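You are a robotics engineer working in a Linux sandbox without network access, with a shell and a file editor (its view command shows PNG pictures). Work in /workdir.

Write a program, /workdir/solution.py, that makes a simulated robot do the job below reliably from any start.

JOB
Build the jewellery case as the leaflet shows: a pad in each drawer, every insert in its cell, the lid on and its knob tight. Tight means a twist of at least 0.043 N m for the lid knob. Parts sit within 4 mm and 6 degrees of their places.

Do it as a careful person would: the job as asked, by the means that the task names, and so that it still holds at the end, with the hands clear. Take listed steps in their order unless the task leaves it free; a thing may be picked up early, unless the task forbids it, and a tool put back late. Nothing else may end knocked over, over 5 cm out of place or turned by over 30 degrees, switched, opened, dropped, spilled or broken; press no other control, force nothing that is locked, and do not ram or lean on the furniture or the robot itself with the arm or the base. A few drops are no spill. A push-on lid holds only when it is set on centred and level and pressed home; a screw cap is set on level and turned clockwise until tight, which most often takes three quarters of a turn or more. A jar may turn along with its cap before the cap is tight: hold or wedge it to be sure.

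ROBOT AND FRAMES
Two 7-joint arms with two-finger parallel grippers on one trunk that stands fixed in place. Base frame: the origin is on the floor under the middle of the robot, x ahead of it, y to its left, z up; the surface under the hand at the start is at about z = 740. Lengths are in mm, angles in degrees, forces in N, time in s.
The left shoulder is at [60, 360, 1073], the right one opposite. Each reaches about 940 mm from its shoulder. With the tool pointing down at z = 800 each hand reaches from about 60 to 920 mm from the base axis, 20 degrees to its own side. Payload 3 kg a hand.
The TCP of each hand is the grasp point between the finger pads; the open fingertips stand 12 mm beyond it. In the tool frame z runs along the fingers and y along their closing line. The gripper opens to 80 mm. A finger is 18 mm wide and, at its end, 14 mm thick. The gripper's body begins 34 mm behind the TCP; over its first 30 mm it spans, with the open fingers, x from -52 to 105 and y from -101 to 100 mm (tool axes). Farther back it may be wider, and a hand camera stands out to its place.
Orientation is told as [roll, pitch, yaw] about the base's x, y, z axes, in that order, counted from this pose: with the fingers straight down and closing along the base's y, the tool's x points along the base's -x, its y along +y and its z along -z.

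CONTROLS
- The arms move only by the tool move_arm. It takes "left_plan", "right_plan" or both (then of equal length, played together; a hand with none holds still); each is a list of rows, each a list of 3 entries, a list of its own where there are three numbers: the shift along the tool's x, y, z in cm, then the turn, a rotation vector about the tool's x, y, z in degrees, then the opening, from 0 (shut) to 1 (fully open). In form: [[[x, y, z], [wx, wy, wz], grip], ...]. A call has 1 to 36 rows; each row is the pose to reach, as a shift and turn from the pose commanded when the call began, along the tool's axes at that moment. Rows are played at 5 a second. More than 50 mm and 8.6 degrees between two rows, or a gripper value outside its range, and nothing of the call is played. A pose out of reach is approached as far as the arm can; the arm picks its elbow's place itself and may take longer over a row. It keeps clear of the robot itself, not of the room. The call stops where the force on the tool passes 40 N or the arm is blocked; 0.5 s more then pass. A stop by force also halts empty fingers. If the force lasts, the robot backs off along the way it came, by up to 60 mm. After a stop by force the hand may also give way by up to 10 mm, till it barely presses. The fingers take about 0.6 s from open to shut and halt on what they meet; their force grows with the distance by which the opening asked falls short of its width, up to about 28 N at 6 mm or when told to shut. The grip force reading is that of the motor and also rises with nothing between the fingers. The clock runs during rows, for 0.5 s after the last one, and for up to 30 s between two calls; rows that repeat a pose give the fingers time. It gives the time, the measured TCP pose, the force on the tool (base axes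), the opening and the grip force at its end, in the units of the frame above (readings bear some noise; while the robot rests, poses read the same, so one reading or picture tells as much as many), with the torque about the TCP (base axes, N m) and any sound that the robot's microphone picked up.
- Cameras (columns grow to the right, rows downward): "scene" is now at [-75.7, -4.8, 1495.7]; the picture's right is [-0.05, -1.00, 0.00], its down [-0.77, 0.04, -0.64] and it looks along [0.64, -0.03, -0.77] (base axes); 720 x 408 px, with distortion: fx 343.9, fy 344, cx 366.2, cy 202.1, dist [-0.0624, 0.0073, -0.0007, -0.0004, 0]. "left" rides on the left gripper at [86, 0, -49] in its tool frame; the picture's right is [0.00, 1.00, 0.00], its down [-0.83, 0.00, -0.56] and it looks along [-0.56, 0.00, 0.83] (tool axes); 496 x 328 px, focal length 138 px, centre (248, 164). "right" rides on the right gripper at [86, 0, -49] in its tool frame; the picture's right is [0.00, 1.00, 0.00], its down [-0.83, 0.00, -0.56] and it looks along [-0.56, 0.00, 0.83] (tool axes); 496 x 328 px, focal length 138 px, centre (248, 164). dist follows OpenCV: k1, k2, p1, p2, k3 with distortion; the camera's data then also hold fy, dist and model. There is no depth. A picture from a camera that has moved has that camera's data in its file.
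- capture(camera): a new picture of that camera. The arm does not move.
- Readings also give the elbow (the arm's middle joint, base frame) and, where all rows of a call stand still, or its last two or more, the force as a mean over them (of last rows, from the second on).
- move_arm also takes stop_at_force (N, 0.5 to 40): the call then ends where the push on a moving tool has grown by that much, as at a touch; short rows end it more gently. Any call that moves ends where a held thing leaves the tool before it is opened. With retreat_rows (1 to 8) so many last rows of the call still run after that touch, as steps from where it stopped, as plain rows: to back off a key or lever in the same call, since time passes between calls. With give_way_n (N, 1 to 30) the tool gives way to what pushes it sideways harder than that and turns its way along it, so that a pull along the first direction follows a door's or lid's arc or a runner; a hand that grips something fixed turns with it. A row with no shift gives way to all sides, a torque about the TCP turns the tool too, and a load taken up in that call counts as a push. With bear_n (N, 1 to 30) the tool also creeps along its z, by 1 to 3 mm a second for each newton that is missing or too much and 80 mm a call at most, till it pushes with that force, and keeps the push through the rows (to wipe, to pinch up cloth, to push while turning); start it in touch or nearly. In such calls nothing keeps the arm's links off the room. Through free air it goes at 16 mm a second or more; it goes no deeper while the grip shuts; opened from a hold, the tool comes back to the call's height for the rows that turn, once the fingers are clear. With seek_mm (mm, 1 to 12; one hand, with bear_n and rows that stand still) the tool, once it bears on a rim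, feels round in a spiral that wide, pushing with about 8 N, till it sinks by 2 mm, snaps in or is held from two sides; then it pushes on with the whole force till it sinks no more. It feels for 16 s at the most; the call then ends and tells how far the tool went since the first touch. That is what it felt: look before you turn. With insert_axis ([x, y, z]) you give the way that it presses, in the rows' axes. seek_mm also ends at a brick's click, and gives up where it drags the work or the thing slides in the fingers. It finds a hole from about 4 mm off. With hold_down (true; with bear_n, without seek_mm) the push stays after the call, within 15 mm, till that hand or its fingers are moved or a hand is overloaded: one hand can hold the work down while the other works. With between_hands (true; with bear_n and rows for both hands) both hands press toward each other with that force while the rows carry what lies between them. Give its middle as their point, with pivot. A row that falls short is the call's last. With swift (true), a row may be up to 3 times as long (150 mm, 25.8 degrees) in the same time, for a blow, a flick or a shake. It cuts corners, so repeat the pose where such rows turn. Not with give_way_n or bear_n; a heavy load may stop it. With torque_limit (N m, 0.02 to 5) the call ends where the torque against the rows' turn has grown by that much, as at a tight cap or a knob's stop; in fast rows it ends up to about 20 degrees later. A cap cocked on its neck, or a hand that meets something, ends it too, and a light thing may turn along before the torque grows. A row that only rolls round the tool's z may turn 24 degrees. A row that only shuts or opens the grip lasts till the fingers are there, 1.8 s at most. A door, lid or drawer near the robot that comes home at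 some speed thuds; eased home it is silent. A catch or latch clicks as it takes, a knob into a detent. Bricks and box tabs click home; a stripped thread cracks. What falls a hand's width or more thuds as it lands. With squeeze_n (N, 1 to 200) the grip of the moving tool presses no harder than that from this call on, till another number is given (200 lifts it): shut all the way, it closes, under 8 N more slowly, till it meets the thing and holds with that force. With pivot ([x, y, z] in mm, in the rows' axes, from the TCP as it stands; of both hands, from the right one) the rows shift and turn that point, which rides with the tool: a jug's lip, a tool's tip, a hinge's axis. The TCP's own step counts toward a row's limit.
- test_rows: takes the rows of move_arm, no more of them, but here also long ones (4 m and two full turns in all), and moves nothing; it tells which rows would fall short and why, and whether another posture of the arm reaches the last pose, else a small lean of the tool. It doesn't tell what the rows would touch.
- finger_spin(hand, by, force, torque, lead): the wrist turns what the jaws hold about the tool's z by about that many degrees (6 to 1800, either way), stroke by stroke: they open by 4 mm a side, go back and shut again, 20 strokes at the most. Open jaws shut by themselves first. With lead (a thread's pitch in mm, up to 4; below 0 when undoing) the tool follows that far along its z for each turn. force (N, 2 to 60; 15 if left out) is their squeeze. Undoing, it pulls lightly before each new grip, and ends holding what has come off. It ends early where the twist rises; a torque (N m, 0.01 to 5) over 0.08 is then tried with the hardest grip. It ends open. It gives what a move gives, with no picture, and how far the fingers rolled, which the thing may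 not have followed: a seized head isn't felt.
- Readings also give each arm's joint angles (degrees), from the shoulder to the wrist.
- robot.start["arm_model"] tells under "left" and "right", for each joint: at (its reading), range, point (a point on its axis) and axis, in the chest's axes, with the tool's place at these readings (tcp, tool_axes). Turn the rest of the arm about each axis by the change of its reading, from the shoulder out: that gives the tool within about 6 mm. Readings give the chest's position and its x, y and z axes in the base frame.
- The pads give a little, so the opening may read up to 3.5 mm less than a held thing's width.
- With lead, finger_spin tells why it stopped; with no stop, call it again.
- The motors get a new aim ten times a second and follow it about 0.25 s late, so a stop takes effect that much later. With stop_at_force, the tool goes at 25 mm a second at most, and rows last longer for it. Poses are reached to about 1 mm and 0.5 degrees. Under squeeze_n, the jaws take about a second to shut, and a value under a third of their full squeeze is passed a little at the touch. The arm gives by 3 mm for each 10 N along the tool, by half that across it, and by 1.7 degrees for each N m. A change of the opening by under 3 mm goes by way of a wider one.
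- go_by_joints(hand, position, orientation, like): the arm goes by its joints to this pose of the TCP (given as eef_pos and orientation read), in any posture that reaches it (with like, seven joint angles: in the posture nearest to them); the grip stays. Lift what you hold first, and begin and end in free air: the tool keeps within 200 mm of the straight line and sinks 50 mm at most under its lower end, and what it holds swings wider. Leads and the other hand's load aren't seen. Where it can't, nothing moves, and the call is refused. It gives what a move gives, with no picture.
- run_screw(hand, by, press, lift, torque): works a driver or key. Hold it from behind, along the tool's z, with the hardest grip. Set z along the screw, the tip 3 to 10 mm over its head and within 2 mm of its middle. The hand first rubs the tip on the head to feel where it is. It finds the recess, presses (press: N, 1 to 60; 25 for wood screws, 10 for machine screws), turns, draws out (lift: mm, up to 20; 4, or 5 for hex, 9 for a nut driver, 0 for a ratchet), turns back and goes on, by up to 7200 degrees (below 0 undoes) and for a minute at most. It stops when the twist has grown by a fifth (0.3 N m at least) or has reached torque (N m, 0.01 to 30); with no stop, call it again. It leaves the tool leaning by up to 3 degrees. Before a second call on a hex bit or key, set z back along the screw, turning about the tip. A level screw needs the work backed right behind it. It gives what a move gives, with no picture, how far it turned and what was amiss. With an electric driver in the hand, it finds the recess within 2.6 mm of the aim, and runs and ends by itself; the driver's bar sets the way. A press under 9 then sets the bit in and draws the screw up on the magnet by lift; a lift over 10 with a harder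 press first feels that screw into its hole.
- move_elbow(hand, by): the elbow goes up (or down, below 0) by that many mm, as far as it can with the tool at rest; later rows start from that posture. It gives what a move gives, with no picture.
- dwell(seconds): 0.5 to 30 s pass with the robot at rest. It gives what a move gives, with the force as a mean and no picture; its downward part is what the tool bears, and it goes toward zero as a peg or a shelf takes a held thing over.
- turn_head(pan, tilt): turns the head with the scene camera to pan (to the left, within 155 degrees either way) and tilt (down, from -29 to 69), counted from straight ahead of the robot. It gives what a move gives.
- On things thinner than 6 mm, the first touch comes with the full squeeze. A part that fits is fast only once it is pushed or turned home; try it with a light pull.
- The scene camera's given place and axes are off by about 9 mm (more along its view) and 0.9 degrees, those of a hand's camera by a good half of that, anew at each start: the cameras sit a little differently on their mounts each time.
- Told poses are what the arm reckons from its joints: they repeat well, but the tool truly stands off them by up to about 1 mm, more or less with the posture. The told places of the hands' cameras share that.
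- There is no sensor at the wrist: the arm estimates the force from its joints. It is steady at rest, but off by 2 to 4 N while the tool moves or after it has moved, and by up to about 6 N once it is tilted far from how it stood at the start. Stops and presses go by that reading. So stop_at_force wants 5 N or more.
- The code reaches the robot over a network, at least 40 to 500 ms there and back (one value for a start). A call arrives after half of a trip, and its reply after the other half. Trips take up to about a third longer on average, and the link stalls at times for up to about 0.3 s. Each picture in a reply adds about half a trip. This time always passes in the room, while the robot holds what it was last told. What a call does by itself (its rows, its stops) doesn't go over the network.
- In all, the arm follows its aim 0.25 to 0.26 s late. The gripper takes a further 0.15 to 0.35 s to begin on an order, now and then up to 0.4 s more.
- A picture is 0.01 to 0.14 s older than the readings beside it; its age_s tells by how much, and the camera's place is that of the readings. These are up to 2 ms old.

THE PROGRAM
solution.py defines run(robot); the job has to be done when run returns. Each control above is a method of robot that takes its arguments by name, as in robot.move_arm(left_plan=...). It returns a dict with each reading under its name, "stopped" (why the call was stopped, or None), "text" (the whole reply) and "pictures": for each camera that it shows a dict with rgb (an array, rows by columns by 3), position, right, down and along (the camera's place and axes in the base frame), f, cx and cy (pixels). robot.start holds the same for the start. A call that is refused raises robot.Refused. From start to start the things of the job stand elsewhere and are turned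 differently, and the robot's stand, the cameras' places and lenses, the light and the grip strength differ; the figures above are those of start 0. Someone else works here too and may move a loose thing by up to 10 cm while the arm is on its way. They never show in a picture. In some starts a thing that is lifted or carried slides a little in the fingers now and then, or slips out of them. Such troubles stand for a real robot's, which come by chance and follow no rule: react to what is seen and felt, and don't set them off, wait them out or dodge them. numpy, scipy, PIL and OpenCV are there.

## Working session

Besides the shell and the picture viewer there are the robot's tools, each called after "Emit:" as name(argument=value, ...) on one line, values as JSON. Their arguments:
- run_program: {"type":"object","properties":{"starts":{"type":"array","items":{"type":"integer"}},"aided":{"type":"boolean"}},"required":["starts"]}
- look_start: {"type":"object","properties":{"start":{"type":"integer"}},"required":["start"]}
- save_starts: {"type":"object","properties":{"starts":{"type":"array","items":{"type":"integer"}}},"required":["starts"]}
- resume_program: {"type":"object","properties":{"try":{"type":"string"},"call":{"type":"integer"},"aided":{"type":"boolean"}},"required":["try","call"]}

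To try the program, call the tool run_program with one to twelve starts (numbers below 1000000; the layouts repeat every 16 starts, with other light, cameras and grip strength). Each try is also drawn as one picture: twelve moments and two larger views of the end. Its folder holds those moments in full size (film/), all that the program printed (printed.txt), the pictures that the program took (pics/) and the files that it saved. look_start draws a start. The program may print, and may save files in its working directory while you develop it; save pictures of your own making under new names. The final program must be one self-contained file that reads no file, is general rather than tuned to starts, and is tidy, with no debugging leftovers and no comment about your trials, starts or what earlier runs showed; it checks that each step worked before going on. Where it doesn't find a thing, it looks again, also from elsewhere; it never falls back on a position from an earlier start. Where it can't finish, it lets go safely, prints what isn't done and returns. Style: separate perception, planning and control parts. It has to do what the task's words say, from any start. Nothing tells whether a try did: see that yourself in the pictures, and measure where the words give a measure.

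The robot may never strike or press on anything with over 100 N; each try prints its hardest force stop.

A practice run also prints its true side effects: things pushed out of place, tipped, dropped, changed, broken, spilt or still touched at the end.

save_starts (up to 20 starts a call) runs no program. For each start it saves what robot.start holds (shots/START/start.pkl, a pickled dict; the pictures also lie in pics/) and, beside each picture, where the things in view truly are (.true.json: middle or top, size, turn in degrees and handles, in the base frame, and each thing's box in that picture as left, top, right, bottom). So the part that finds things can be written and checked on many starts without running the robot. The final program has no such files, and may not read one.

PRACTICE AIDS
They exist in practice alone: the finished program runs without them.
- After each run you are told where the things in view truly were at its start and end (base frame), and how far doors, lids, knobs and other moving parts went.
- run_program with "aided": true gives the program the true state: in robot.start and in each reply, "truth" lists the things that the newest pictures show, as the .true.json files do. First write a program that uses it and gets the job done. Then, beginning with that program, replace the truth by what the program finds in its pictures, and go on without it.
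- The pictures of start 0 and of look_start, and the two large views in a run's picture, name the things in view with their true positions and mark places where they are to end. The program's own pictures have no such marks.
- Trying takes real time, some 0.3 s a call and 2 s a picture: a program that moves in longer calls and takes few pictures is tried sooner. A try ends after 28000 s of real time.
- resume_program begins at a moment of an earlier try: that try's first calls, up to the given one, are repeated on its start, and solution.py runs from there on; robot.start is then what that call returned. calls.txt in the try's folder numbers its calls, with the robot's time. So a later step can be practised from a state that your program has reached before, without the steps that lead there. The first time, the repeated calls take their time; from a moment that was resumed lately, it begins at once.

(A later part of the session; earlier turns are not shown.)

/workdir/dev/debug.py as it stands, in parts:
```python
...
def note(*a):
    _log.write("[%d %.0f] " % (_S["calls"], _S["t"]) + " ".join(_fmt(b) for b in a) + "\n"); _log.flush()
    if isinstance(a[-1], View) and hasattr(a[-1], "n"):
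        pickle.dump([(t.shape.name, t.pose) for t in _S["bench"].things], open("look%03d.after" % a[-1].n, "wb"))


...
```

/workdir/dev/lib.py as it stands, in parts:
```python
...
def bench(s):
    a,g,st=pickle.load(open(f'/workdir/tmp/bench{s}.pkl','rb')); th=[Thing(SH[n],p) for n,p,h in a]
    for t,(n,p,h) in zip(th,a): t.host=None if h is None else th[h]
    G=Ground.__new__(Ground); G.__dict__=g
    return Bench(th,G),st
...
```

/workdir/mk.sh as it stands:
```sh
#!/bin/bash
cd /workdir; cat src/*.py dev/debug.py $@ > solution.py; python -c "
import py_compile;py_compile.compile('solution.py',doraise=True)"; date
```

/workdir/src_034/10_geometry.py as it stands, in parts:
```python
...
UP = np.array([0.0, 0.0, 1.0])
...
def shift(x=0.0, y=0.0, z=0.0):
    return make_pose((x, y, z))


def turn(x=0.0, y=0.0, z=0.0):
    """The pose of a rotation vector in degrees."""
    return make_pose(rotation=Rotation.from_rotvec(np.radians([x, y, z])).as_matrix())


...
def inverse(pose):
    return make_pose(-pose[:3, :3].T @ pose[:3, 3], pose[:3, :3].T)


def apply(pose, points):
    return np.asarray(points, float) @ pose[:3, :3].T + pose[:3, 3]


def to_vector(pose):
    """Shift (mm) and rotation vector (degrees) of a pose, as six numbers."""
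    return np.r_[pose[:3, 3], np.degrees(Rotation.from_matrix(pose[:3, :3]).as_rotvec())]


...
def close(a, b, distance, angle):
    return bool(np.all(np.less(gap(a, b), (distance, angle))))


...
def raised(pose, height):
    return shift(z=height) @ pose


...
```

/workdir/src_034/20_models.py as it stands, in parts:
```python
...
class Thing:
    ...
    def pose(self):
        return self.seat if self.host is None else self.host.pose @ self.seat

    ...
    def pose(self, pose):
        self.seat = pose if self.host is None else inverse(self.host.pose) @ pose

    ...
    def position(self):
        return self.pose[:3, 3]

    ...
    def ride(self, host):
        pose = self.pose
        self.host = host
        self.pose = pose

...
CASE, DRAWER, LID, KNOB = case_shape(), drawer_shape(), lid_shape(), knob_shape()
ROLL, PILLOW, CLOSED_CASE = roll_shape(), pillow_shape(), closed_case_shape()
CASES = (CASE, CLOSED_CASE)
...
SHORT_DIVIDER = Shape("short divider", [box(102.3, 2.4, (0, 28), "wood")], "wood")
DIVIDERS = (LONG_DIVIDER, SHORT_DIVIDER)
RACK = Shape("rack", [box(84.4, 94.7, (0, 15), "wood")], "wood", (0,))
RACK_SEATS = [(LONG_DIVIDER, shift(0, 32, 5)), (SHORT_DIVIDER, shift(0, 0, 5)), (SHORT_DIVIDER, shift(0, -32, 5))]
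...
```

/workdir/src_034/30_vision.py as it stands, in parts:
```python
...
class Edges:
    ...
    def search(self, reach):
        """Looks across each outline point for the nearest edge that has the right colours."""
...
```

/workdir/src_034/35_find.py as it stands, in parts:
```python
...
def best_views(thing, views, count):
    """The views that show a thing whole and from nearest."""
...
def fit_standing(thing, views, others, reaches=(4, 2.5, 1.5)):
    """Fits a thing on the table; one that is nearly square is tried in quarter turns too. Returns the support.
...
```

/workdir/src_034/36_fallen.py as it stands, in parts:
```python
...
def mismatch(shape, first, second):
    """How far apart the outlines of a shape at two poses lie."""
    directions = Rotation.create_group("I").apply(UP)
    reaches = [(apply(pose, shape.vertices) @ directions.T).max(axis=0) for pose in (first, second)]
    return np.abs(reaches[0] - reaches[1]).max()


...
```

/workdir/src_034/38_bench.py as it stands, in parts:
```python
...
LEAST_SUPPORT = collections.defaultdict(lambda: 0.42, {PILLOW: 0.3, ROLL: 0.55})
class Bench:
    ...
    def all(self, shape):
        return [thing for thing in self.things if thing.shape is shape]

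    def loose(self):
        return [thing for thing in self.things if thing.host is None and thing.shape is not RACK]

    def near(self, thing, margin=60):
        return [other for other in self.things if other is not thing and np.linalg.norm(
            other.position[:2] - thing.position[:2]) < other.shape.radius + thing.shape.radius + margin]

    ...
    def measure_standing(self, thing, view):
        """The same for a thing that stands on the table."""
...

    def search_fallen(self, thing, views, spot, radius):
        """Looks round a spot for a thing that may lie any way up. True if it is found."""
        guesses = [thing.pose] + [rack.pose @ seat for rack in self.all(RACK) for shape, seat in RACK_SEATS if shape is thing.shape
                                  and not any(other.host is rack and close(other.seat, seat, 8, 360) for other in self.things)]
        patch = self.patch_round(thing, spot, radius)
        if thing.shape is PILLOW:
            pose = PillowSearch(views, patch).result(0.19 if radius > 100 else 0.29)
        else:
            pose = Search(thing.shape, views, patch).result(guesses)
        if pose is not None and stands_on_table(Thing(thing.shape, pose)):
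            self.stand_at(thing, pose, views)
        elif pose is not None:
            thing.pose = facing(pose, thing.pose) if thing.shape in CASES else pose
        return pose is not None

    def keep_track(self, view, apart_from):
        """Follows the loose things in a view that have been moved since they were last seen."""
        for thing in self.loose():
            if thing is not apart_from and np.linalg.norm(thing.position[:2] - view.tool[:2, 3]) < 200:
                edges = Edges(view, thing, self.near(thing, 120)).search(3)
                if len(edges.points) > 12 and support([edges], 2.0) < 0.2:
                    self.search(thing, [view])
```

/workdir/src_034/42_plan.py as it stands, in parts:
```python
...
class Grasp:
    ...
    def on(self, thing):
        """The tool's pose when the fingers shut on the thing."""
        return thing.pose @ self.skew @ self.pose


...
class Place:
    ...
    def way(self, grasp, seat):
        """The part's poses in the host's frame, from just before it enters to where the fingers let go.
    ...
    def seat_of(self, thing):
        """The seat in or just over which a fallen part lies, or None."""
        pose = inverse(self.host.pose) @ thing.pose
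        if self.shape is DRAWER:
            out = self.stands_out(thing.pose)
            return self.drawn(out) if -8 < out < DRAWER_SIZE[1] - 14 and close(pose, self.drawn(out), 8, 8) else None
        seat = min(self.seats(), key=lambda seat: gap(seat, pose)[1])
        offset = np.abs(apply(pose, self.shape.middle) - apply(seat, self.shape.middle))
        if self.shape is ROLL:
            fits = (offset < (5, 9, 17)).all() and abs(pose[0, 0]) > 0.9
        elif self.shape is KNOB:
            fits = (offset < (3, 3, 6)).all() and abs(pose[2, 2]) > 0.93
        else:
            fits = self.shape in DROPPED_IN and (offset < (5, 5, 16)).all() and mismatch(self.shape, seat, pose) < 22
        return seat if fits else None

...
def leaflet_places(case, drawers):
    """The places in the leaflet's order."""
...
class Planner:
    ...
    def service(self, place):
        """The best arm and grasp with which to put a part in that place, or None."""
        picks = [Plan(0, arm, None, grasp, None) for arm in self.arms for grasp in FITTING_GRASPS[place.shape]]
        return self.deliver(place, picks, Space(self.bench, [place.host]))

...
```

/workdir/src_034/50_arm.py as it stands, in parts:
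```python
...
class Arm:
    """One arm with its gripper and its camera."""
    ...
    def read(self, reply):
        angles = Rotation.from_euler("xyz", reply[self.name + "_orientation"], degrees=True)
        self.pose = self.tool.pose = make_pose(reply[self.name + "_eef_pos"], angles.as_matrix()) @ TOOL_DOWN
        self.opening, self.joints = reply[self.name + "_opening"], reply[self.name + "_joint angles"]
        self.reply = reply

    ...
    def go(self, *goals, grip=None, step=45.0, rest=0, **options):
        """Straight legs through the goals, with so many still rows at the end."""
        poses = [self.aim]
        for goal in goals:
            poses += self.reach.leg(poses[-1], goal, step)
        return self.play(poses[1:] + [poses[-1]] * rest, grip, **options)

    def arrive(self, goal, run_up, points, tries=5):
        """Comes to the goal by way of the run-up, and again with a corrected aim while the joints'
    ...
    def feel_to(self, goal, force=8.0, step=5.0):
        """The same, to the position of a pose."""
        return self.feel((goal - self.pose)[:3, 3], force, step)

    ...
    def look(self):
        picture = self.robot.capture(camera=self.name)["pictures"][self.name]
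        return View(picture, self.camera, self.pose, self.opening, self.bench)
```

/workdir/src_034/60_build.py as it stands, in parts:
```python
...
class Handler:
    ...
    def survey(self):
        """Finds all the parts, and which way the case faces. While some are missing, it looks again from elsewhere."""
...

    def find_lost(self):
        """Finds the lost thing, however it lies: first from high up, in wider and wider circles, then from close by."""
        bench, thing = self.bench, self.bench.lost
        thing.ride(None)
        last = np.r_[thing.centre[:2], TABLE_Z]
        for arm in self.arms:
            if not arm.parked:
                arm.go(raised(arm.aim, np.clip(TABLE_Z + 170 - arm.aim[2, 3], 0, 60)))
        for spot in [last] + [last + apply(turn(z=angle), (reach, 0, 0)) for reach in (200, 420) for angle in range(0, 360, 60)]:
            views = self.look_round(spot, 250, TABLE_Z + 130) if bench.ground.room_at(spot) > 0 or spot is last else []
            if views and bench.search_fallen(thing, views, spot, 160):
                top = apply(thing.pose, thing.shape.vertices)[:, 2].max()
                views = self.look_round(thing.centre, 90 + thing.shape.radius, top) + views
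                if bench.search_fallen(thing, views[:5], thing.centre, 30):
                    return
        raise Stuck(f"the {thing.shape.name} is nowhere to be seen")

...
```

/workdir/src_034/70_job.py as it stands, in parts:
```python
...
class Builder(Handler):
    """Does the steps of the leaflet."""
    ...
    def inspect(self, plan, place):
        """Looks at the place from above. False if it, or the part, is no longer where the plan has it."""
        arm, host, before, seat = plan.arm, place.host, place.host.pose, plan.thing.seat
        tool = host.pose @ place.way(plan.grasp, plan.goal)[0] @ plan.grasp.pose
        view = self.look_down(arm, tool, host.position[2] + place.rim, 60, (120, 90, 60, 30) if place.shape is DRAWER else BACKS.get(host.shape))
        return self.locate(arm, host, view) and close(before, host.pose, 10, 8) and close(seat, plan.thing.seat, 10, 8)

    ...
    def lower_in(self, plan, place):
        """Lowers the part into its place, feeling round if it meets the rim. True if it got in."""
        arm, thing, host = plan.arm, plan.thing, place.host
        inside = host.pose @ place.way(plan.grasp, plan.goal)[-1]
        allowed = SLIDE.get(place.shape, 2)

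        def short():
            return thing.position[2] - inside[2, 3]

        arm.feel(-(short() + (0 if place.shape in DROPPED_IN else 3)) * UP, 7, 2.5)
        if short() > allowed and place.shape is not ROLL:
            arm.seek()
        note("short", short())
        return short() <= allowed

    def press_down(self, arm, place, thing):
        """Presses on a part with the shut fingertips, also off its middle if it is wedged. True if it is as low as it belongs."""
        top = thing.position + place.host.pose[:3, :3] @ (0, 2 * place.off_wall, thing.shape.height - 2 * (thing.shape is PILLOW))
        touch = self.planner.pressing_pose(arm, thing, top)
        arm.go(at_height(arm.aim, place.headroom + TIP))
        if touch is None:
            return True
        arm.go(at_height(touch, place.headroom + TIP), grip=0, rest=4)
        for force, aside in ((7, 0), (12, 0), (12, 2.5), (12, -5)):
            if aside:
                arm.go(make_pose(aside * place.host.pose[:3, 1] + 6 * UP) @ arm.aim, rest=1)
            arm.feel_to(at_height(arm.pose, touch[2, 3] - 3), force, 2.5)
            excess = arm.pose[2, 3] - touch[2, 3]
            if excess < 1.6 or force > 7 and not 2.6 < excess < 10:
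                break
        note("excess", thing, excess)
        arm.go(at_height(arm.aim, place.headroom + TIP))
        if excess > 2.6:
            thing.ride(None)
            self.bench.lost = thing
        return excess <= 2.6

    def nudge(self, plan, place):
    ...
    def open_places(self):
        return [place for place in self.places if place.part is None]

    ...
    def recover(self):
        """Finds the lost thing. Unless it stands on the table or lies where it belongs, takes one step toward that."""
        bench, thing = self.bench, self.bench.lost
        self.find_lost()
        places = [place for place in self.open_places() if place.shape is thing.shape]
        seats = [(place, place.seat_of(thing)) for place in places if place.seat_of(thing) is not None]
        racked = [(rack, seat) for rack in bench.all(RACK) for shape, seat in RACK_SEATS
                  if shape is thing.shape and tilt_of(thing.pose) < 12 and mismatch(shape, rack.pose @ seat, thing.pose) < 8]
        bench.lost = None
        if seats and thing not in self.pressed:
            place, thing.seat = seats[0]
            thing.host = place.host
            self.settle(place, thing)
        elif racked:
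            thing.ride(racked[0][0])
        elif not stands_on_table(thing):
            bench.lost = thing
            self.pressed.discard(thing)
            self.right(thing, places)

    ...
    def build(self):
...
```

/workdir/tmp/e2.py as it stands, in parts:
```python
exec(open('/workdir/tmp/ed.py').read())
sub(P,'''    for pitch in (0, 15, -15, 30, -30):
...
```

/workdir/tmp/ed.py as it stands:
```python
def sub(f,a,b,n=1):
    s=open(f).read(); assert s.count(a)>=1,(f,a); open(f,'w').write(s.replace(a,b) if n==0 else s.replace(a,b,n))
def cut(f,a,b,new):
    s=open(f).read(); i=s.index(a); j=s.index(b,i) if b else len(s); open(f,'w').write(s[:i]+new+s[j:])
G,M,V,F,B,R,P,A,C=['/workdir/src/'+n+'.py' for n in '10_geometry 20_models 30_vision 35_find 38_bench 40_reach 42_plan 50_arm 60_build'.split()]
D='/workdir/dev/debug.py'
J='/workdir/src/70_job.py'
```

Emit:
run_program(starts=[0,1,2,3,4,5], aided=true)

```text
start 0: the program ran to its end; ended at 103 s after 72 calls; force stops 0; side effects: none; picture: runs/039_start0/film.png
truly, at the start (base frame, mm): jewellery case middle [618.0, -116.0, 774.0], turned 87.0 degrees; small drawer middle [503.0, -53.0, 755.0], turned 10.0 degrees; drawer pad middle [677.0, 41.0, 748.0], turned -125.0 degrees; small drawer middle [399.0, 26.0, 755.0], turned -15.0 degrees; drawer pad middle [642.0, 149.0, 748.0], turned 88.0 degrees; small drawer middle [456.0, 169.0, 755.0], turned 158.0 degrees; drawer pad middle [613.0, 236.0, 748.0], turned 100.0 degrees; long divider middle [542.0, 377.0, 759.0], turned 1.0 degrees; short divider middle [543.0, 345.0, 759.0], turned 1.0 degrees; short divider middle [544.0, 313.0, 759.0], turned 1.0 degrees; ring roll middle [659.0, -529.0, 748.0], turned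 -33.0 degrees; ring roll middle [406.0, -405.0, 748.0], turned -30.0 degrees; ring roll middle [524.0, -454.0, 748.0], turned 70.0 degrees; watch pillow middle [410.0, -89.0, 753.0], turned 120.0 degrees; stud pad middle [469.0, -321.0, 748.0], turned -170.0 degrees; watch pillow middle [486.0, -207.0, 753.0], turned -3.0 degrees
truly, at the end (base frame, mm): jewellery case middle [618.0, -116.0, 774.0], turned 87.0 degrees; small drawer middle [503.0, -53.0, 755.0], turned 10.0 degrees; drawer pad middle [677.0, 41.0, 748.0], turned -125.0 degrees; small drawer middle [399.0, 26.0, 755.0], turned -15.0 degrees; drawer pad middle [642.0, 149.0, 748.0], turned 88.0 degrees; small drawer middle [456.0, 169.0, 755.0], turned 158.0 degrees; drawer pad middle [613.0, 236.0, 748.0], turned 100.0 degrees; long divider middle [542.0, 377.0, 759.0], turned 1.0 degrees; short divider middle [543.0, 345.0, 759.0], turned 1.0 degrees; short divider middle [544.0, 313.0, 759.0], turned 1.0 degrees; ring roll middle [659.0, -529.0, 748.0], turned -33.0 degrees; ring roll middle [406.0, -405.0, 748.0], turned -30.0 degrees; ring roll middle [524.0, -454.0, 748.0], turned 70.0 degrees; watch pillow middle [410.0, -89.0, 753.0], turned 120.0 degrees; stud pad middle [469.0, -321.0, 748.0], turned -170.0 degrees; watch pillow middle [486.0, -207.0, 753.0], turned -3.0 degrees

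start 1: the program ran to its end; ended at 120 s after 85 calls; force stops 0; side effects: none; picture: runs/039_start1/film.png
truly, at the start (base frame, mm): jewellery case middle [712.0, 83.0, 774.0], turned -131.0 degrees; small drawer middle [429.0, 3.0, 755.0], turned -179.0 degrees; drawer pad middle [550.0, 7.0, 748.0], turned 146.0 degrees; small drawer middle [463.0, 281.0, 755.0], turned -175.0 degrees; drawer pad middle [876.0, 251.0, 748.0], turned 107.0 degrees; small drawer middle [579.0, 269.0, 755.0], turned -33.0 degrees; drawer pad middle [756.0, 397.0, 748.0], turned 37.0 degrees; long divider middle [541.0, 507.0, 759.0], turned 4.0 degrees; short divider middle [543.0, 475.0, 759.0], turned 4.0 degrees; short divider middle [545.0, 443.0, 759.0], turned 4.0 degrees; ring roll middle [485.0, -230.0, 748.0], turned -90.0 degrees; ring roll middle [504.0, -352.0, 748.0], turned 85.0 degrees; ring roll middle [548.0, -122.0, 748.0], turned -117.0 degrees; watch pillow middle [482.0, 144.0, 753.0], turned -81.0 degrees; stud pad middle [551.0, -246.0, 748.0], turned -98.0 degrees; watch pillow middle [572.0, -350.0, 753.0], turned -123.0 degrees
truly, at the end (base frame, mm): jewellery case middle [712.0, 83.0, 774.0], turned -131.0 degrees; small drawer middle [429.0, 3.0, 755.0], turned -179.0 degrees; drawer pad middle [550.0, 7.0, 748.0], turned 146.0 degrees; small drawer middle [463.0, 281.0, 755.0], turned -175.0 degrees; drawer pad middle [876.0, 251.0, 748.0], turned 107.0 degrees; small drawer middle [579.0, 269.0, 755.0], turned -33.0 degrees; drawer pad middle [756.0, 397.0, 748.0], turned 37.0 degrees; long divider middle [541.0, 507.0, 759.0], turned 4.0 degrees; short divider middle [543.0, 475.0, 759.0], turned 4.0 degrees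; short divider middle [545.0, 443.0, 759.0], turned 4.0 degrees; ring roll middle [485.0, -230.0, 748.0], turned -90.0 degrees; ring roll middle [504.0, -352.0, 748.0], turned 85.0 degrees; ring roll middle [548.0, -122.0, 748.0], turned -117.0 degrees; watch pillow middle [482.0, 144.0, 753.0], turned -81.0 degrees; stud pad middle [551.0, -246.0, 748.0], turned -98.0 degrees; watch pillow middle [572.0, -350.0, 753.0], turned -123.0 degrees

start 2: the program ran to its end; ended at 105 s after 78 calls; force stops 0; side effects: none; picture: runs/039_start2/film.png
truly, at the start (base frame, mm): jewellery case middle [752.0, 15.0, 774.0], turned 171.0 degrees; small drawer middle [496.0, 66.0, 755.0], turned 115.0 degrees; drawer pad middle [630.0, 166.0, 748.0], turned -90.0 degrees; small drawer middle [501.0, 194.0, 755.0], turned -88.0 degrees; drawer pad middle [575.0, -124.0, 748.0], turned 152.0 degrees; small drawer middle [539.0, 297.0, 755.0], turned -97.0 degrees; drawer pad middle [802.0, 175.0, 748.0], turned 140.0 degrees; long divider middle [667.0, 429.0, 759.0], turned -3.0 degrees; short divider middle [665.0, 397.0, 759.0], turned -3.0 degrees; short divider middle [663.0, 365.0, 759.0], turned -3.0 degrees; ring roll middle [449.0, -491.0, 748.0], turned -78.0 degrees; ring roll middle [767.0, -393.0, 748.0], turned -104.0 degrees; ring roll middle [441.0, -195.0, 748.0], turned 121.0 degrees; watch pillow middle [607.0, -427.0, 753.0], turned 170.0 degrees; stud pad middle [451.0, -35.0, 748.0], turned 33.0 degrees; watch pillow middle [547.0, -255.0, 753.0], turned -99.0 degrees
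truly, at the end (base frame, mm): jewellery case middle [752.0, 15.0, 774.0], turned 171.0 degrees; small drawer middle [496.0, 66.0, 755.0], turned 115.0 degrees; drawer pad middle [630.0, 166.0, 748.0], turned -90.0 degrees; small drawer middle [501.0, 194.0, 755.0], turned -88.0 degrees; drawer pad middle [575.0, -124.0, 748.0], turned 152.0 degrees; small drawer middle [539.0, 297.0, 755.0], turned -97.0 degrees; drawer pad middle [802.0, 175.0, 748.0], turned 140.0 degrees; long divider middle [667.0, 429.0, 759.0], turned -3.0 degrees; short divider middle [665.0, 397.0, 759.0], turned -3.0 degrees; short divider middle [663.0, 365.0, 759.0], turned -3.0 degrees; ring roll middle [449.0, -491.0, 748.0], turned -78.0 degrees; ring roll middle [767.0, -393.0, 748.0], turned -104.0 degrees; ring roll middle [441.0, -195.0, 748.0], turned 121.0 degrees; watch pillow middle [607.0, -427.0, 753.0], turned 170.0 degrees; stud pad middle [451.0, -35.0, 748.0], turned 33.0 degrees; watch pillow middle [547.0, -255.0, 753.0], turned -99.0 degrees

start 3: the program ran to its end; ended at 109 s after 74 calls; force stops 0; side effects: none; picture: runs/039_start3/film.png
truly, at the start (base frame, mm): jewellery case middle [695.0, -9.0, 774.0], turned -147.0 degrees; small drawer middle [485.0, 4.0, 755.0], turned -92.0 degrees; drawer pad middle [715.0, 158.0, 748.0], turned -100.0 degrees; small drawer middle [482.0, 223.0, 755.0], turned -90.0 degrees; drawer pad middle [622.0, 285.0, 748.0], turned -35.0 degrees; small drawer middle [467.0, 92.0, 755.0], turned 107.0 degrees; drawer pad middle [448.0, 398.0, 748.0], turned 21.0 degrees; long divider middle [594.0, 479.0, 759.0], turned 4.0 degrees; short divider middle [595.0, 447.0, 759.0], turned 4.0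 degrees; short divider middle [597.0, 415.0, 759.0], turned 4.0 degrees; ring roll middle [409.0, -243.0, 748.0], turned -54.0 degrees; ring roll middle [439.0, -323.0, 748.0], turned -118.0 degrees; ring roll middle [757.0, -459.0, 748.0], turned 161.0 degrees; watch pillow middle [421.0, -101.0, 753.0], turned 152.0 degrees; stud pad middle [587.0, -396.0, 748.0], turned 148.0 degrees; watch pillow middle [456.0, -429.0, 753.0], turned -29.0 degrees
truly, at the end (base frame, mm): jewellery case middle [695.0, -9.0, 774.0], turned -147.0 degrees; small drawer middle [485.0, 4.0, 755.0], turned -92.0 degrees; drawer pad middle [715.0, 158.0, 748.0], turned -100.0 degrees; small drawer middle [482.0, 223.0, 755.0], turned -90.0 degrees; drawer pad middle [622.0, 285.0, 748.0], turned -35.0 degrees; small drawer middle [467.0, 92.0, 755.0], turned 107.0 degrees; drawer pad middle [448.0, 398.0, 748.0], turned 21.0 degrees; long divider middle [594.0, 479.0, 759.0], turned 4.0 degrees; short divider middle [595.0, 447.0, 759.0], turned 4.0 degrees; short divider middle [597.0, 415.0, 759.0], turned 4.0 degrees; ring roll middle [409.0, -243.0, 748.0], turned -54.0 degrees; ring roll middle [439.0, -323.0, 748.0], turned -118.0 degrees; ring roll middle [757.0, -459.0, 748.0], turned 161.0 degrees; watch pillow middle [421.0, -101.0, 753.0], turned 152.0 degrees; stud pad middle [587.0, -396.0, 748.0], turned 148.0 degrees; watch pillow middle [456.0, -429.0, 753.0], turned -29.0 degrees

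start 4: the program ran to its end; ended at 122 s after 84 calls; force stops 0; side effects: none; picture: runs/039_start4/film.png
truly, at the start (base frame, mm): jewellery case middle [707.0, -214.0, 774.0], turned -1.0 degrees; small drawer middle [507.0, -23.0, 755.0], turned -89.0 degrees; drawer pad middle [759.0, -14.0, 748.0], turned -172.0 degrees; small drawer middle [651.0, -87.0, 755.0], turned -91.0 degrees; drawer pad middle [635.0, 77.0, 748.0], turned 172.0 degrees; small drawer middle [478.0, 251.0, 755.0], turned -103.0 degrees; drawer pad middle [818.0, 170.0, 748.0], turned -9.0 degrees; long divider middle [633.0, 336.0, 759.0], turned 2.0 degrees; short divider middle [634.0, 304.0, 759.0], turned 2.0 degrees; short divider middle [635.0, 272.0, 759.0], turned 2.0 degrees; ring roll middle [698.0, -606.0, 748.0], turned -132.0 degrees; ring roll middle [693.0, -382.0, 748.0], turned 30.0 degrees; ring roll middle [567.0, -187.0, 748.0], turned 1.0 degrees; watch pillow middle [466.0, -255.0, 753.0], turned -138.0 degrees; stud pad middle [599.0, -404.0, 748.0], turned 49.0 degrees; watch pillow middle [524.0, -132.0, 753.0], turned 89.0 degrees
truly, at the end (base frame, mm): jewellery case middle [707.0, -214.0, 774.0], turned -1.0 degrees; small drawer middle [507.0, -23.0, 755.0], turned -89.0 degrees; drawer pad middle [759.0, -14.0, 748.0], turned -172.0 degrees; small drawer middle [651.0, -87.0, 755.0], turned -91.0 degrees; drawer pad middle [635.0, 77.0, 748.0], turned 172.0 degrees; small drawer middle [478.0, 251.0, 755.0], turned -103.0 degrees; drawer pad middle [818.0, 170.0, 748.0], turned -9.0 degrees; long divider middle [633.0, 336.0, 759.0], turned 2.0 degrees; short divider middle [634.0, 304.0, 759.0], turned 2.0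 degrees; short divider middle [635.0, 272.0, 759.0], turned 2.0 degrees; ring roll middle [698.0, -606.0, 748.0], turned -132.0 degrees; ring roll middle [693.0, -382.0, 748.0], turned 30.0 degrees; ring roll middle [567.0, -187.0, 748.0], turned 1.0 degrees; watch pillow middle [466.0, -255.0, 753.0], turned -138.0 degrees; stud pad middle [599.0, -404.0, 748.0], turned 49.0 degrees; watch pillow middle [524.0, -132.0, 753.0], turned 89.0 degrees

start 5: the program ran to its end; ended at 108 s after 78 calls; force stops 0; side effects: none; picture: runs/039_start5/film.png
truly, at the start (base frame, mm): jewellery case middle [768.0, 106.0, 774.0], turned 85.0 degrees; small drawer middle [622.0, 205.0, 755.0], turned 72.0 degrees; drawer pad middle [699.0, 403.0, 748.0], turned 44.0 degrees; small drawer middle [493.0, 295.0, 755.0], turned -92.0 degrees; drawer pad middle [754.0, 275.0, 748.0], turned 133.0 degrees; small drawer middle [533.0, 371.0, 755.0], turned -86.0 degrees; drawer pad middle [598.0, 50.0, 748.0], turned 111.0 degrees; long divider middle [520.0, 527.0, 759.0], turned 9.0 degrees; short divider middle [525.0, 496.0, 759.0], turned 9.0 degrees; short divider middle [530.0, 464.0, 759.0], turned 9.0 degrees; ring roll middle [518.0, -250.0, 748.0], turned 162.0 degrees; ring roll middle [804.0, -367.0, 748.0], turned 136.0 degrees; ring roll middle [553.0, -70.0, 748.0], turned -113.0 degrees; watch pillow middle [463.0, 112.0, 753.0], turned 49.0 degrees; stud pad middle [481.0, -96.0, 748.0], turned -39.0 degrees; watch pillow middle [491.0, -176.0, 753.0], turned -168.0 degrees
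truly, at the end (base frame, mm): jewellery case middle [768.0, 106.0, 774.0], turned 85.0 degrees; small drawer middle [622.0, 205.0, 755.0], turned 72.0 degrees; drawer pad middle [699.0, 403.0, 748.0], turned 44.0 degrees; small drawer middle [493.0, 295.0, 755.0], turned -92.0 degrees; drawer pad middle [754.0, 275.0, 748.0], turned 133.0 degrees; small drawer middle [533.0, 371.0, 755.0], turned -86.0 degrees; drawer pad middle [598.0, 50.0, 748.0], turned 111.0 degrees; long divider middle [520.0, 527.0, 759.0], turned 9.0 degrees; short divider middle [525.0, 496.0, 759.0], turned 9.0 degrees; short divider middle [530.0, 464.0, 759.0], turned 9.0 degrees; ring roll middle [518.0, -250.0, 748.0], turned 162.0 degrees; ring roll middle [804.0, -367.0, 748.0], turned 136.0 degrees; ring roll middle [553.0, -70.0, 748.0], turned -113.0 degrees; watch pillow middle [463.0, 112.0, 753.0], turned 49.0 degrees; stud pad middle [481.0, -96.0, 748.0], turned -39.0 degrees; watch pillow middle [491.0, -176.0, 753.0], turned -168.0 degrees
```

```bash
cd /workdir; python - <<'E'
import glob,re,numpy as np
np.set_printoptions(precision=2,suppress=True,linewidth=200)
A=[];B=[]
for f in sorted(glob.glob('runs/039_*/log.txt')):
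    for l in open(f):
        m=re.match(r'\[\d+ \d+\] ([AB]) (.*)',l)
        if m: (A if m[1]=='A' else B).append([float(x) for x in re.findall(r'-?\d+\.?\d*',m[2])])
A=np.array(A);B=np.array(B)
print(np.c_[A,B])
print('A rms',np.sqrt((A**2).mean(0)),'B rms',np.sqrt((B**2).mean(0)))
print('A max-of-3', np.sort(np.abs(A[:,6:9]).max(1)), 'B',np.sort(np.abs(B[:,4:7]).max(1)))
E
```

```text
[[-0.19 -0.29 -0.08 -0.18 -0.34 -0.3  -0.18 -0.34 -0.3   0.   -0.1   0.07  0.1  -0.    0.07  0.1  -0.    0.02  0.23]
 [-0.07 -0.3  -0.21 -0.12 -0.43 -0.34 -0.28 -0.6  -0.5   1.   -0.07 -0.3  -0.21 -0.16 -0.34 -0.24  0.06 -0.36 -0.27]
 [ 0.23 -0.15  0.24  0.39  0.01  0.4   0.08 -0.31  0.08  2.    0.14 -0.27 -0.06 -0.05 -0.34 -0.13 -0.08 -0.24 -0.03]
 [ 0.06 -0.29 -0.02 -0.44  0.06  0.33 -0.22 -0.3  -0.02  0.   -0.1  -0.31 -0.03  0.11  0.04  0.32 -0.25 -0.03  0.25]
 [ 0.04 -0.08 -0.01 -0.16 -0.33 -0.26 -0.21 -0.19 -0.29  0.    0.02  0.14  0.21 -0.04 -0.13 -0.06  0.37 -0.53 -0.64]
 [-0.11  0.51  0.76  0.46  0.62  0.87  0.46  0.58  0.83  4.    0.72 -0.41 -0.16  0.74 -0.13  0.12  1.09 -0.07  0.18]
 [-0.2   0.15  0.21 -0.25  0.01  0.07 -0.25  0.01  0.07  0.   -0.08 -0.13 -0.07  0.   -0.31 -0.25  0.13 -0.36 -0.3 ]
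 [ 0.17  0.25  0.3  -0.15 -0.03  0.02 -0.05 -0.14 -0.08  2.   -0.13  0.17  0.22 -0.54  0.09  0.14 -0.35 -0.12 -0.07]
 [-0.28 -0.19  0.14 -0.33 -0.27  0.05 -0.33 -0.36 -0.04  3.   -0.28 -0.16 -0.2  -0.32 -0.03 -0.06 -0.56 -0.24 -0.27]
 [ 0.05  0.1   0.46  0.07  0.38  0.74 -0.7  -0.56 -0.2   1.   -0.24 -0.06  0.3  -0.23  0.26  0.62 -0.07  0.39  0.75]
 [-0.33  0.24  0.25 -0.35  0.15  0.15 -0.23  0.07  0.07  1.   -0.16 -0.03 -0.02 -0.29 -0.56 -0.56 -0.48 -0.19 -0.19]
 [-0.06  0.29  0.14 -0.37  0.34  0.18 -0.22  0.06 -0.1   1.    0.27  0.15 -0.    0.33 -0.19 -0.34  0.31 -0.05 -0.2 ]
 [-0.03  0.18  0.16  0.07 -0.12 -0.14 -0.13  0.18  0.16  4.    0.17 -0.02 -0.04  0.37 -0.21 -0.24 -0.03 -0.22 -0.24]
 [-0.11 -0.18 -0.26  0.25 -0.23 -0.31  0.17 -0.02 -0.1   1.   -0.33  0.02 -0.06 -0.32 -0.12 -0.2  -0.25 -0.19 -0.27]
 [-0.03 -0.03  0.04  0.12 -0.04  0.03  0.19  0.03  0.1   0.   -0.17 -0.02  0.05 -0.02  0.11  0.19 -0.07  0.33  0.4 ]
 [ 0.13  0.01 -0.15 -0.01  0.42  0.26  0.5   0.25  0.1   0.    0.21  0.25  0.09  0.14  0.31  0.15  0.05  0.52  0.36]
 [ 0.45 -0.12 -0.07 -0.53 -0.64 -0.59 -0.19 -0.42 -0.37  0.    0.17 -0.06 -0.01 -0.16  0.08  0.13  0.43 -0.04  0.01]
 [-0.1  -0.03  0.18 -0.5  -0.04  0.34 -0.33 -0.36  0.02  3.   -0.31  0.33 -0.    0.08  0.29 -0.04  0.28  0.27 -0.06]
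 [ 0.13 -0.13  0.26 -0.02 -0.26  0.13 -0.02 -0.26  0.13  2.    0.13  0.25 -0.06 -0.14  0.06 -0.26 -0.02  0.12 -0.2 ]
 [-0.18  0.09 -0.05 -0.13  0.22  0.08 -0.2   0.41  0.27  0.   -0.09  0.17  0.03  0.24  0.42  0.27  0.13  0.11 -0.03]
 [-0.15  0.05 -0.25 -0.2  -0.17 -0.47 -0.17  0.15 -0.16  0.   -0.03 -0.02 -0.33  0.07 -0.   -0.31  0.01 -0.22 -0.52]
 [ 0.23  0.1  -0.03  0.33  0.13 -0.    0.45  0.06 -0.07  1.    0.16 -0.02 -0.15  0.38 -0.06 -0.2   0.26  0.01 -0.13]
 [-0.17 -0.03 -0.01 -0.17 -0.03 -0.01 -0.11  0.18  0.2   3.    0.01 -0.24 -0.21 -0.12 -0.52 -0.5   0.31 -0.51 -0.49]
 [ 0.2   0.22  0.08  0.32  0.43  0.11  0.54  0.39  0.07  2.   -0.34  0.22  0.08 -0.1   0.38  0.06 -0.36  0.2  -0.12]
 [-0.28 -0.29 -0.48  0.34 -0.14 -0.33  0.03 -0.01 -0.21  4.   -0.21  0.43  0.24 -0.25  0.52  0.32 -0.02  0.16 -0.03]
 [ 0.2  -0.02 -0.3   0.4   0.09 -0.19  0.37  0.23 -0.06  0.   -0.24  0.04 -0.25 -0.27 -0.18 -0.47 -0.13 -0.16 -0.44]
 [-0.1   0.42  0.19  0.15  0.61  0.38  0.26  0.42  0.19  2.   -0.08 -0.35  0.31  0.09 -0.1   0.56  0.14 -0.38  0.28]
 [-0.04  0.02 -0.18  0.02  0.15 -0.05  0.2   0.22  0.03  0.   -0.09 -0.11 -0.31  0.13 -0.13 -0.33 -0.09 -0.11 -0.31]
 [-0.17  0.36 -0.16 -0.22  0.49 -0.03  0.    0.5  -0.02  3.   -0.14  0.15  0.34  0.31  0.18  0.37  0.35  0.27  0.46]
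 [-0.11  0.35 -0.11 -0.04  0.04 -0.42  0.09  0.33 -0.14  4.    0.69  0.26 -0.21  0.45 -0.02 -0.48  0.29  0.31 -0.16]]
A rms [0.18 0.22 0.25 0.28 0.31 0.33 0.29 0.32 0.23] B rms [2.05 0.25 0.21 0.18 0.27 0.26 0.31 0.32 0.27 0.32]
A max-of-3 [0.14 0.17 0.17 0.18 0.19 0.2  0.21 0.22 0.22 0.23 0.25 0.26 0.29 0.3  0.31 0.33 0.34 0.36 0.36 0.37 0.41 0.42 0.42 0.45 0.5  0.5  0.54 0.6  0.7  0.83] B [0.1  0.13 0.16 0.19 0.26 0.29 0.31 0.31 0.31 0.32 0.32 0.32 0.33 0.34 0.34 0.34 0.37 0.37 0.38 0.38 0.42 0.47 0.48 0.52 0.52 0.54 0.56 0.56 0.62 0.74]
```

```bash
cd /workdir && sed -n '/^class Search/,/^class PillowSearch/p' src/36_fallen.py; sed -n '/^def fit_standing/,/^def /p' src/35_find.py
```

```text
class Search:
    """Looks over a patch of the table for a thing that may lie any way up, on the table or on the known things."""

    def __init__(self, shape, views, patch):
        self.shape, self.views, self.patch, self.known = shape, views, patch, patch.known

    def usual_poses(self):
        """Where the shape seems to stand on the table or, if it is a divider, to lie flat."""
        shape, rest = self.shape, np.eye(4)
        if shape in DIVIDERS:
            rest = resting(shape, about_middle(shape, 90), 0)
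            shape = Shape("flat divider", [Solid(apply(rest, shape.vertices), shape.colour)], shape.colour)
        return [thing.pose @ rest for thing in self.patch.find(shape, self.views)]

    def fit(self, pose, lying):
        """Fits the shape to the edges, freely or on the level. Returns the evidence for it, its support and the thing."""
        thing = Thing(self.shape, pose)
        chosen, freedom = best_views(thing, self.views, 3), np.array((6, 6, 0, 0, 0, 12) if lying else (6, 6, 6, 12, 12, 12), float)
        if not chosen:
            return -np.inf, 0.0, thing
        share = fit_pose(thing, chosen, freedom, self.known, (4, 2.5, 1.5), inverse(pose) @ shift(*thing.centre))
        weights = np.concatenate([Edges(view, thing, self.known).search(2).robust_weights(1.2) for view in chosen])
        sunk = max(0.0, TABLE_Z - 1 - apply(thing.pose, self.shape.vertices)[:, 2].min())
        likelihood = (1 + 0.25 * lying) * (1 + 0.12 * (self.shape is ROLL) * thing.pose[2, 2]) / (1 + sunk / 5)
        return (weights - 0.25).sum() * likelihood, share, thing

    def fits(self, pose):
        """The free fit from a pose, and the fits on each of the levels that lie close under it."""
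        level_pose = levelled(self.shape, pose)
        inner = apply(level_pose, self.shape.middle + np.array(list(itertools.product(np.linspace(-0.35, 0.35, 7), repeat=3))) * self.shape.size)
        under, bottom = self.patch.under(inner), apply(level_pose, self.shape.vertices)[:, 2].min()
        levels = [level for level in {np.quantile(under, 0.5, method="lower"), under.max()} if abs(level - bottom) < 14]
        return [self.fit(pose, False)] + [self.fit(resting(self.shape, level_pose, level), True) for level in levels]

    def result(self, guesses=()):
        """The pose that the views bear out best, or None."""
        shape, trials = self.shape, [self.fit(pose, True) for pose in self.usual_poses()]
        hull = Hull(shape.colour, self.views, self.patch)
        guesses = [*guesses, *(pose for lump in hull.lumps(3) for pose in hull.poses(shape, lump, 3))]
        trials += [trial for pose in guesses for trial in self.fits(pose)]
        for _, _, thing in sorted(trials, key=lambda trial: -trial[0])[:2]:
            for angles in [(0, 0, 0)] + LOOK_ALIKES.get(shape, []):
                trials += self.fits(thing.pose @ about_middle(shape, *angles))
        evidence, share, thing = max(trials, key=lambda trial: trial[0], default=(0, 0, None))
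        note("fallen", evidence, share, thing and (thing.centre, tilt_of(thing.pose)))
        return self.right_way_up(thing) if evidence > 3 and share > 0.3 else None

    def right_way_up(self, thing):
        """Chooses among the poses that have the same outline."""
        shape, pose = self.shape, thing.pose
        if shape is KNOB:
            return pose @ turn(z=np.degrees(np.arctan2(-pose[2, 0], pose[2, 1])))
        poses = [pose, pose @ about_middle(shape, 180)]
        if shape in MARKS:
            return max(poses, key=lambda pose: marks_shown(shape, pose, best_views(thing, self.views, 3)))
        return min(poses, key=tilt_of) if shape is PAD else pose
def fit_standing(thing, views, others, reaches=(4, 2.5, 1.5)):
    """Fits a thing on the table; one that is nearly square is tried in quarter turns too. Returns the support.

    A wide thing that is seen from close by may seem a little nearer or farther than it is."""
    start, trials = thing.pose, []
    freedom = np.array([30, 30, 0.3 * (thing.shape in (*CASES, LID) and len(views) == 1), 0, 0, 30 * (thing.shape is not KNOB)])
    for quarter in {FULL_RACK: (0, 90, 180, 270), PILLOW: (0, 90), STUD_PAD: (0, 90)}.get(thing.shape, (0,)):
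        thing.pose = start @ turn(z=quarter)
        share = fit_pose(thing, views, freedom, others, reaches)
        closeness = sum(Edges(view, thing, others).search(2).robust_weights(1.5).sum() for view in views)
        trials.append((closeness, share, thing.pose))
    _, share, pose = max(trials, key=lambda trial: trial[0])
    thing.pose = raised(pose, start[2, 3] - pose[2, 3])
    return share


def find(wanted, views, grid, allowed=True, known=(), least=0.1):
```

```bash
cd /workdir && grep -h " excess " runs/03[2-7]*/log.txt | sed -E 's/^\[[0-9 ]+\] excess //' | python -c "
import sys,collections,numpy as np
d=collections.defaultdict(list)
for l in sys.stdin:
    *n,x=l.split(); d[' '.join(n)].append(float(x))
for k,v in d.items(): print(k,len(v),np.sort(v)[[0,1,2,len(v)//2,-3,-2,-1]])
"; grep -n "def mismatch" -A8 src/*.py; grep -n "def best_views" -A10 src/*.py
```

```text
drawer pad 136 [-0.3 -0.2 -0.2  0.5  1.   1.1  1.1]
long divider 47 [-0.69 -0.11 -0.01  0.69  1.11  1.12  1.39]
short divider 94 [-0.57 -0.46  0.1   0.64  1.28  1.32  1.39]
ring roll 142 [-1.22 -0.6  -0.45  0.88  1.57  1.58  6.38]
stud pad 94 [-0.59 -0.58 -0.17  0.78  1.35  1.38  1.57]
watch pillow 94 [-2.52 -2.49 -2.37 -0.13  1.29  1.44  1.59]
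lid 47 [-1.57 -1.27 -1.22 -0.29  0.19  0.29  0.47]
knob 47 [-0.41 -0.37 -0.28  0.68  1.11  1.19  1.39]
src/36_fallen.py:178:def mismatch(shape, first, second):
src/36_fallen.py-179-    """How far apart the outlines of a shape at two poses lie."""
src/36_fallen.py-180-    directions = Rotation.create_group("I").apply(UP)
src/36_fallen.py-181-    reaches = [(apply(pose, shape.vertices) @ directions.T).max(axis=0) for pose in (first, second)]
src/36_fallen.py-182-    return np.abs(reaches[0] - reaches[1]).max()
src/36_fallen.py-183-
src/36_fallen.py-184-
src/36_fallen.py-185-def about_middle(shape, x=0.0, y=0.0, z=0.0):
src/36_fallen.py-186-    return shift(*shape.middle) @ turn(x, y, z) @ shift(*-shape.middle)
src/35_find.py:64:def best_views(thing, views, count):
src/35_find.py-65-    """The views that show a thing whole and from nearest."""
src/35_find.py-66-    middle = thing.centre
src/35_find.py-67-    around = middle + 0.7 * thing.shape.radius * np.array([(0, 0, 0), (1, 0, 0), (-1, 0, 0), (0, 1, 0), (0, -1, 0)])
src/35_find.py-68-
src/35_find.py-69-    def worth(view):
src/35_find.py-70-        pixels = view.project(around)
src/35_find.py-71-        shown = (view.holds(pixels, 2) * sample(view.unhidden(), pixels[None])[0]).mean()
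src/35_find.py-72-        return (shown - 0.5) / np.linalg.norm(view.pose[:3, 3] - middle)
src/35_find.py-73-
src/35_find.py-74-    return sorted([view for view in views if worth(view) > 0], key=worth, reverse=True)[:count]
```

```bash
cd /workdir && grep -H " excess ring roll -[01]" runs/03[2-7]*/log.txt | awk '$NF<-0.4'; cat > tmp/e.py <<'E'
exec(open('/workdir/tmp/ed.py').read())
sub(P,'''        elif self.shape is KNOB:
            fits =''','''        elif self.shape in DIVIDERS:
            fits = mismatch(self.shape, seat, pose) < 7
        elif self.shape is KNOB:
            fits =''')
sub(B,'''    def search_fallen(self, thing, views, spot, radius):
        """Looks round a spot for a thing that may lie any way up. True if it is found."""
        guesses = [thing.pose] + [rack.pose @ seat for rack in self.all(RACK) for shape, seat in RACK_SEATS if shape is thing.shape
                                  and not any(other.host is rack and close(other.seat, seat, 8, 360) for other in self.things)]
''','''    def search_fallen(self, thing, views, spot, radius, places=()):
        """Looks round a spot for a thing that may lie any way up, a divider also in its slots. True if it is found."""
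        guesses = [thing.pose] + [place.host.pose @ place.seat for place in places if place.shape in DIVIDERS]
        guesses += [rack.pose @ seat for rack in self.all(RACK) for shape, seat in RACK_SEATS if shape is thing.shape
                    and not any(other.host is rack and close(other.seat, seat, 8, 360) for other in self.things)]
''')
sub(C,'''    def find_lost(self):
        """Finds the lost thing, however it lies: first from high up, in wider and wider circles, then from close by."""
''','''    def find_lost(self, places):
        """Finds the lost thing, however it lies: first from high up, in wider and wider circles, then from close by.

        It may have got into one of its places, or have pushed the case along."""
''')
sub(C,'''            if views and bench.search_fallen(thing, views, spot, 160):
''','''            if views:
                bench.follow_case(views)
            if views and bench.search_fallen(thing, views, spot, 160, places):
''')
sub(C,'''views[:5], thing.centre, 30):''','''views[:5], thing.centre, 30, places):''')
sub(B,'''    def keep_track(self''','''    def follow_case(self, views):
        """Measures the case anew if the views show the spot where it stood, and searches for it if it isn't there."""
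        for case in (thing for thing in self.loose() if thing.shape in CASES and thing is not self.lost):
            before, shown = case.pose, best_views(case, views, 3)
            if shown and np.linalg.norm(shown[0].pose[:2, 3] - case.position[:2]) < 250:
                share = fit_standing(case, shown, self.near(case), (6, 3, 2, 1.5))
                note("follow", share, to_vector(inverse(before) @ case.pose))
                if share < LEAST_SUPPORT[case.shape]:
                    case.pose = before
                    self.search(case, views)

    def keep_track(self''')
sub(J,'''        self.find_lost()
        places = [place for place in self.open_places() if place.shape is thing.shape]
''','''        places = [place for place in self.open_places() if place.shape is thing.shape]
        self.find_lost(places)
''')
sub(J,'''        if excess > 2.6:
            thing.ride(None)
            self.bench.lost = thing
        return excess <= 2.6
''','''        home = excess <= 2.6 and (excess > -2.2 or thing.shape in (PILLOW, LID))
        if not home:
            thing.ride(None)
            self.bench.lost = thing
        return home
''')
sub(J,'''True if it is as low as it belongs."""''','''True if it is felt at its height."""''')
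sub(J,'''        note("short", short())
        return short() <= allowed
''','''        note("short", short())
        return short() <= allowed or place.shape in DIVIDERS and short() < 22 and self.push_if_wedged(arm, host, short())

    def push_if_wedged(self, arm, case, distance):
        """Lifts a divider that has stuck half way. If the case comes along, it sets it back and pushes the divider on. True then."""
        low = arm.pose
        arm.go(raised(low, 18), step=6, rest=3)
        if self.bench.measure_standing(case, arm.look()):
            return False
        arm.feel_to(raised(low, -distance - 6), 25, 2.5)
        return True
''')
E
python tmp/e.py; cat > dev/e9.py <<'E'

def experiment(b):
    b.survey(); b.case = b.bench.all(CASE)[0]
    b.places = leaflet_places(b.case, b.bench.all(DRAWER))[6:16]
    key = int(abs(b.arms[0].robot.start["left_eef_pos"][0] * 10 + b.arms[0].robot.start["left_eef_pos"][1] * 70))
    rng = np.random.default_rng(key); tries = collections.Counter(); wedged = []
    low, lined, wedge = Builder.lower_in, Builder.line_up, Builder.push_if_wedged
    def lower_in(self, plan, place):
        arm = plan.arm; tries[place] += 1
        if place.shape is SHORT_DIVIDER and tries[place] == 1 and not wedged:
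            e = rng.choice([-1, 1]) * rng.uniform(1.3, 3.0); near = np.sign(plan.thing.seat[0, 3]) * -31
            goal = arm.pose @ shift(x=near) @ turn(z=np.degrees(e / 102)) @ shift(x=-near)
            arm.arrive(goal, 10 * UP, apply(plan.thing.seat, plan.thing.shape.vertices)); note("FORCED", e, near)
            seek = Arm.seek
            def looking(a):
                a.look(); seek(a); a.look()
            Arm.seek = looking
            try: return low(self, plan, place)
            finally: Arm.seek = seek
        return low(self, plan, place)
    def push(self, *a):
        r = wedge(self, *a); note("WEDGED", r)
        if r: wedged.append(1)
        return r
    Builder.lower_in, Builder.push_if_wedged = lower_in, push
    rest = b.places[3:]; b.places = b.places[:3]
    b.build()
    b.inspect(b.planner.service(rest[3])._replace(thing=b.case), rest[3])
    if wedged:
        b.places += rest; b.build()
E
./mk.sh dev/e9.py; grep -n "search_fallen\|find_lost" dev/*.py tmp/mc.py | head
```

```text
runs/032_start98/log.txt:[477 999] excess ring roll -1.22
runs/034_start106/log.txt:[430 937] excess ring roll -0.45
runs/036_start126/log.txt:[399 941] excess ring roll -0.60
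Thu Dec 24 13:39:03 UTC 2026
dev/data.py:32:_find_lost = Handler.find_lost
dev/data.py:33:Handler.find_lost = lambda self: _find_lost(self) if self.bench.lost.shape in (PAD, DRAWER, CASE) else _data_lost(self)
dev/e7.py:15:_fl = Handler.find_lost
dev/e7.py:23:Handler.find_lost = _dev_find
```

```bash
cd /workdir && cat > tmp/e.py <<'E'
exec(open('/workdir/tmp/ed.py').read())
sub(B,'''                if share < LEAST_SUPPORT[case.shape]:
                    case.pose = before
                    self.search(case, views)
''','''                if share < LEAST_SUPPORT[case.shape] or close(before, case.pose, 3, 2):
                    case.pose = before
                if share < LEAST_SUPPORT[case.shape]:
                    self.search(case, views)
''')
E
python tmp/e.py; ./mk.sh dev/e9.py; grep -B12 -A3 "excess ring roll -1.22" runs/032_start98/log.txt | cut -c1-140
```

```text
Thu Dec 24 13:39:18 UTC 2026
[457 944] fallen 2.78 0.25 ([548.39  93.9  802.57],90.00)
[459 953] JOINTS left (25,-14,-5,156,-2,38,79)
[461 958] JOINTS left (35,-6,-17,147,-3,38,-37)
[463 960] JOINTS left (30,-20,-24,160,-13,39,-40)
[465 965] JOINTS left (50,-5,-39,145,-6,39,-157)
[465 965] fallen 4.26 0.59 ([550.45  91.9  790.97],169.53)
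[467 973] JOINTS left (57,20,-27,129,17,33,-170)
[469 978] JOINTS left (75,37,-44,112,37,45,-64)
[471 980] JOINTS left (75,32,-46,120,35,41,-67)
[473 985] JOINTS left (87,46,-63,119,55,51,32)
[473 985] fallen 8.86 0.54 ([553.18  94.32 797.97],65.83)
[477 999] feel [  0.     0.   -39.28] [ -0.3   0.3 -37.5] [-0.9 -1.3  1.1] True
[477 999] excess ring roll -1.22
[478 1000] CHECKPOINT
[478 1000] fill a stud pad (0.00,right,[ 474.59 -118.53  740.  ])
[479 1003] wound (39.70,40.10,-76.00,110.30,43.30,65.70,1.80)
```

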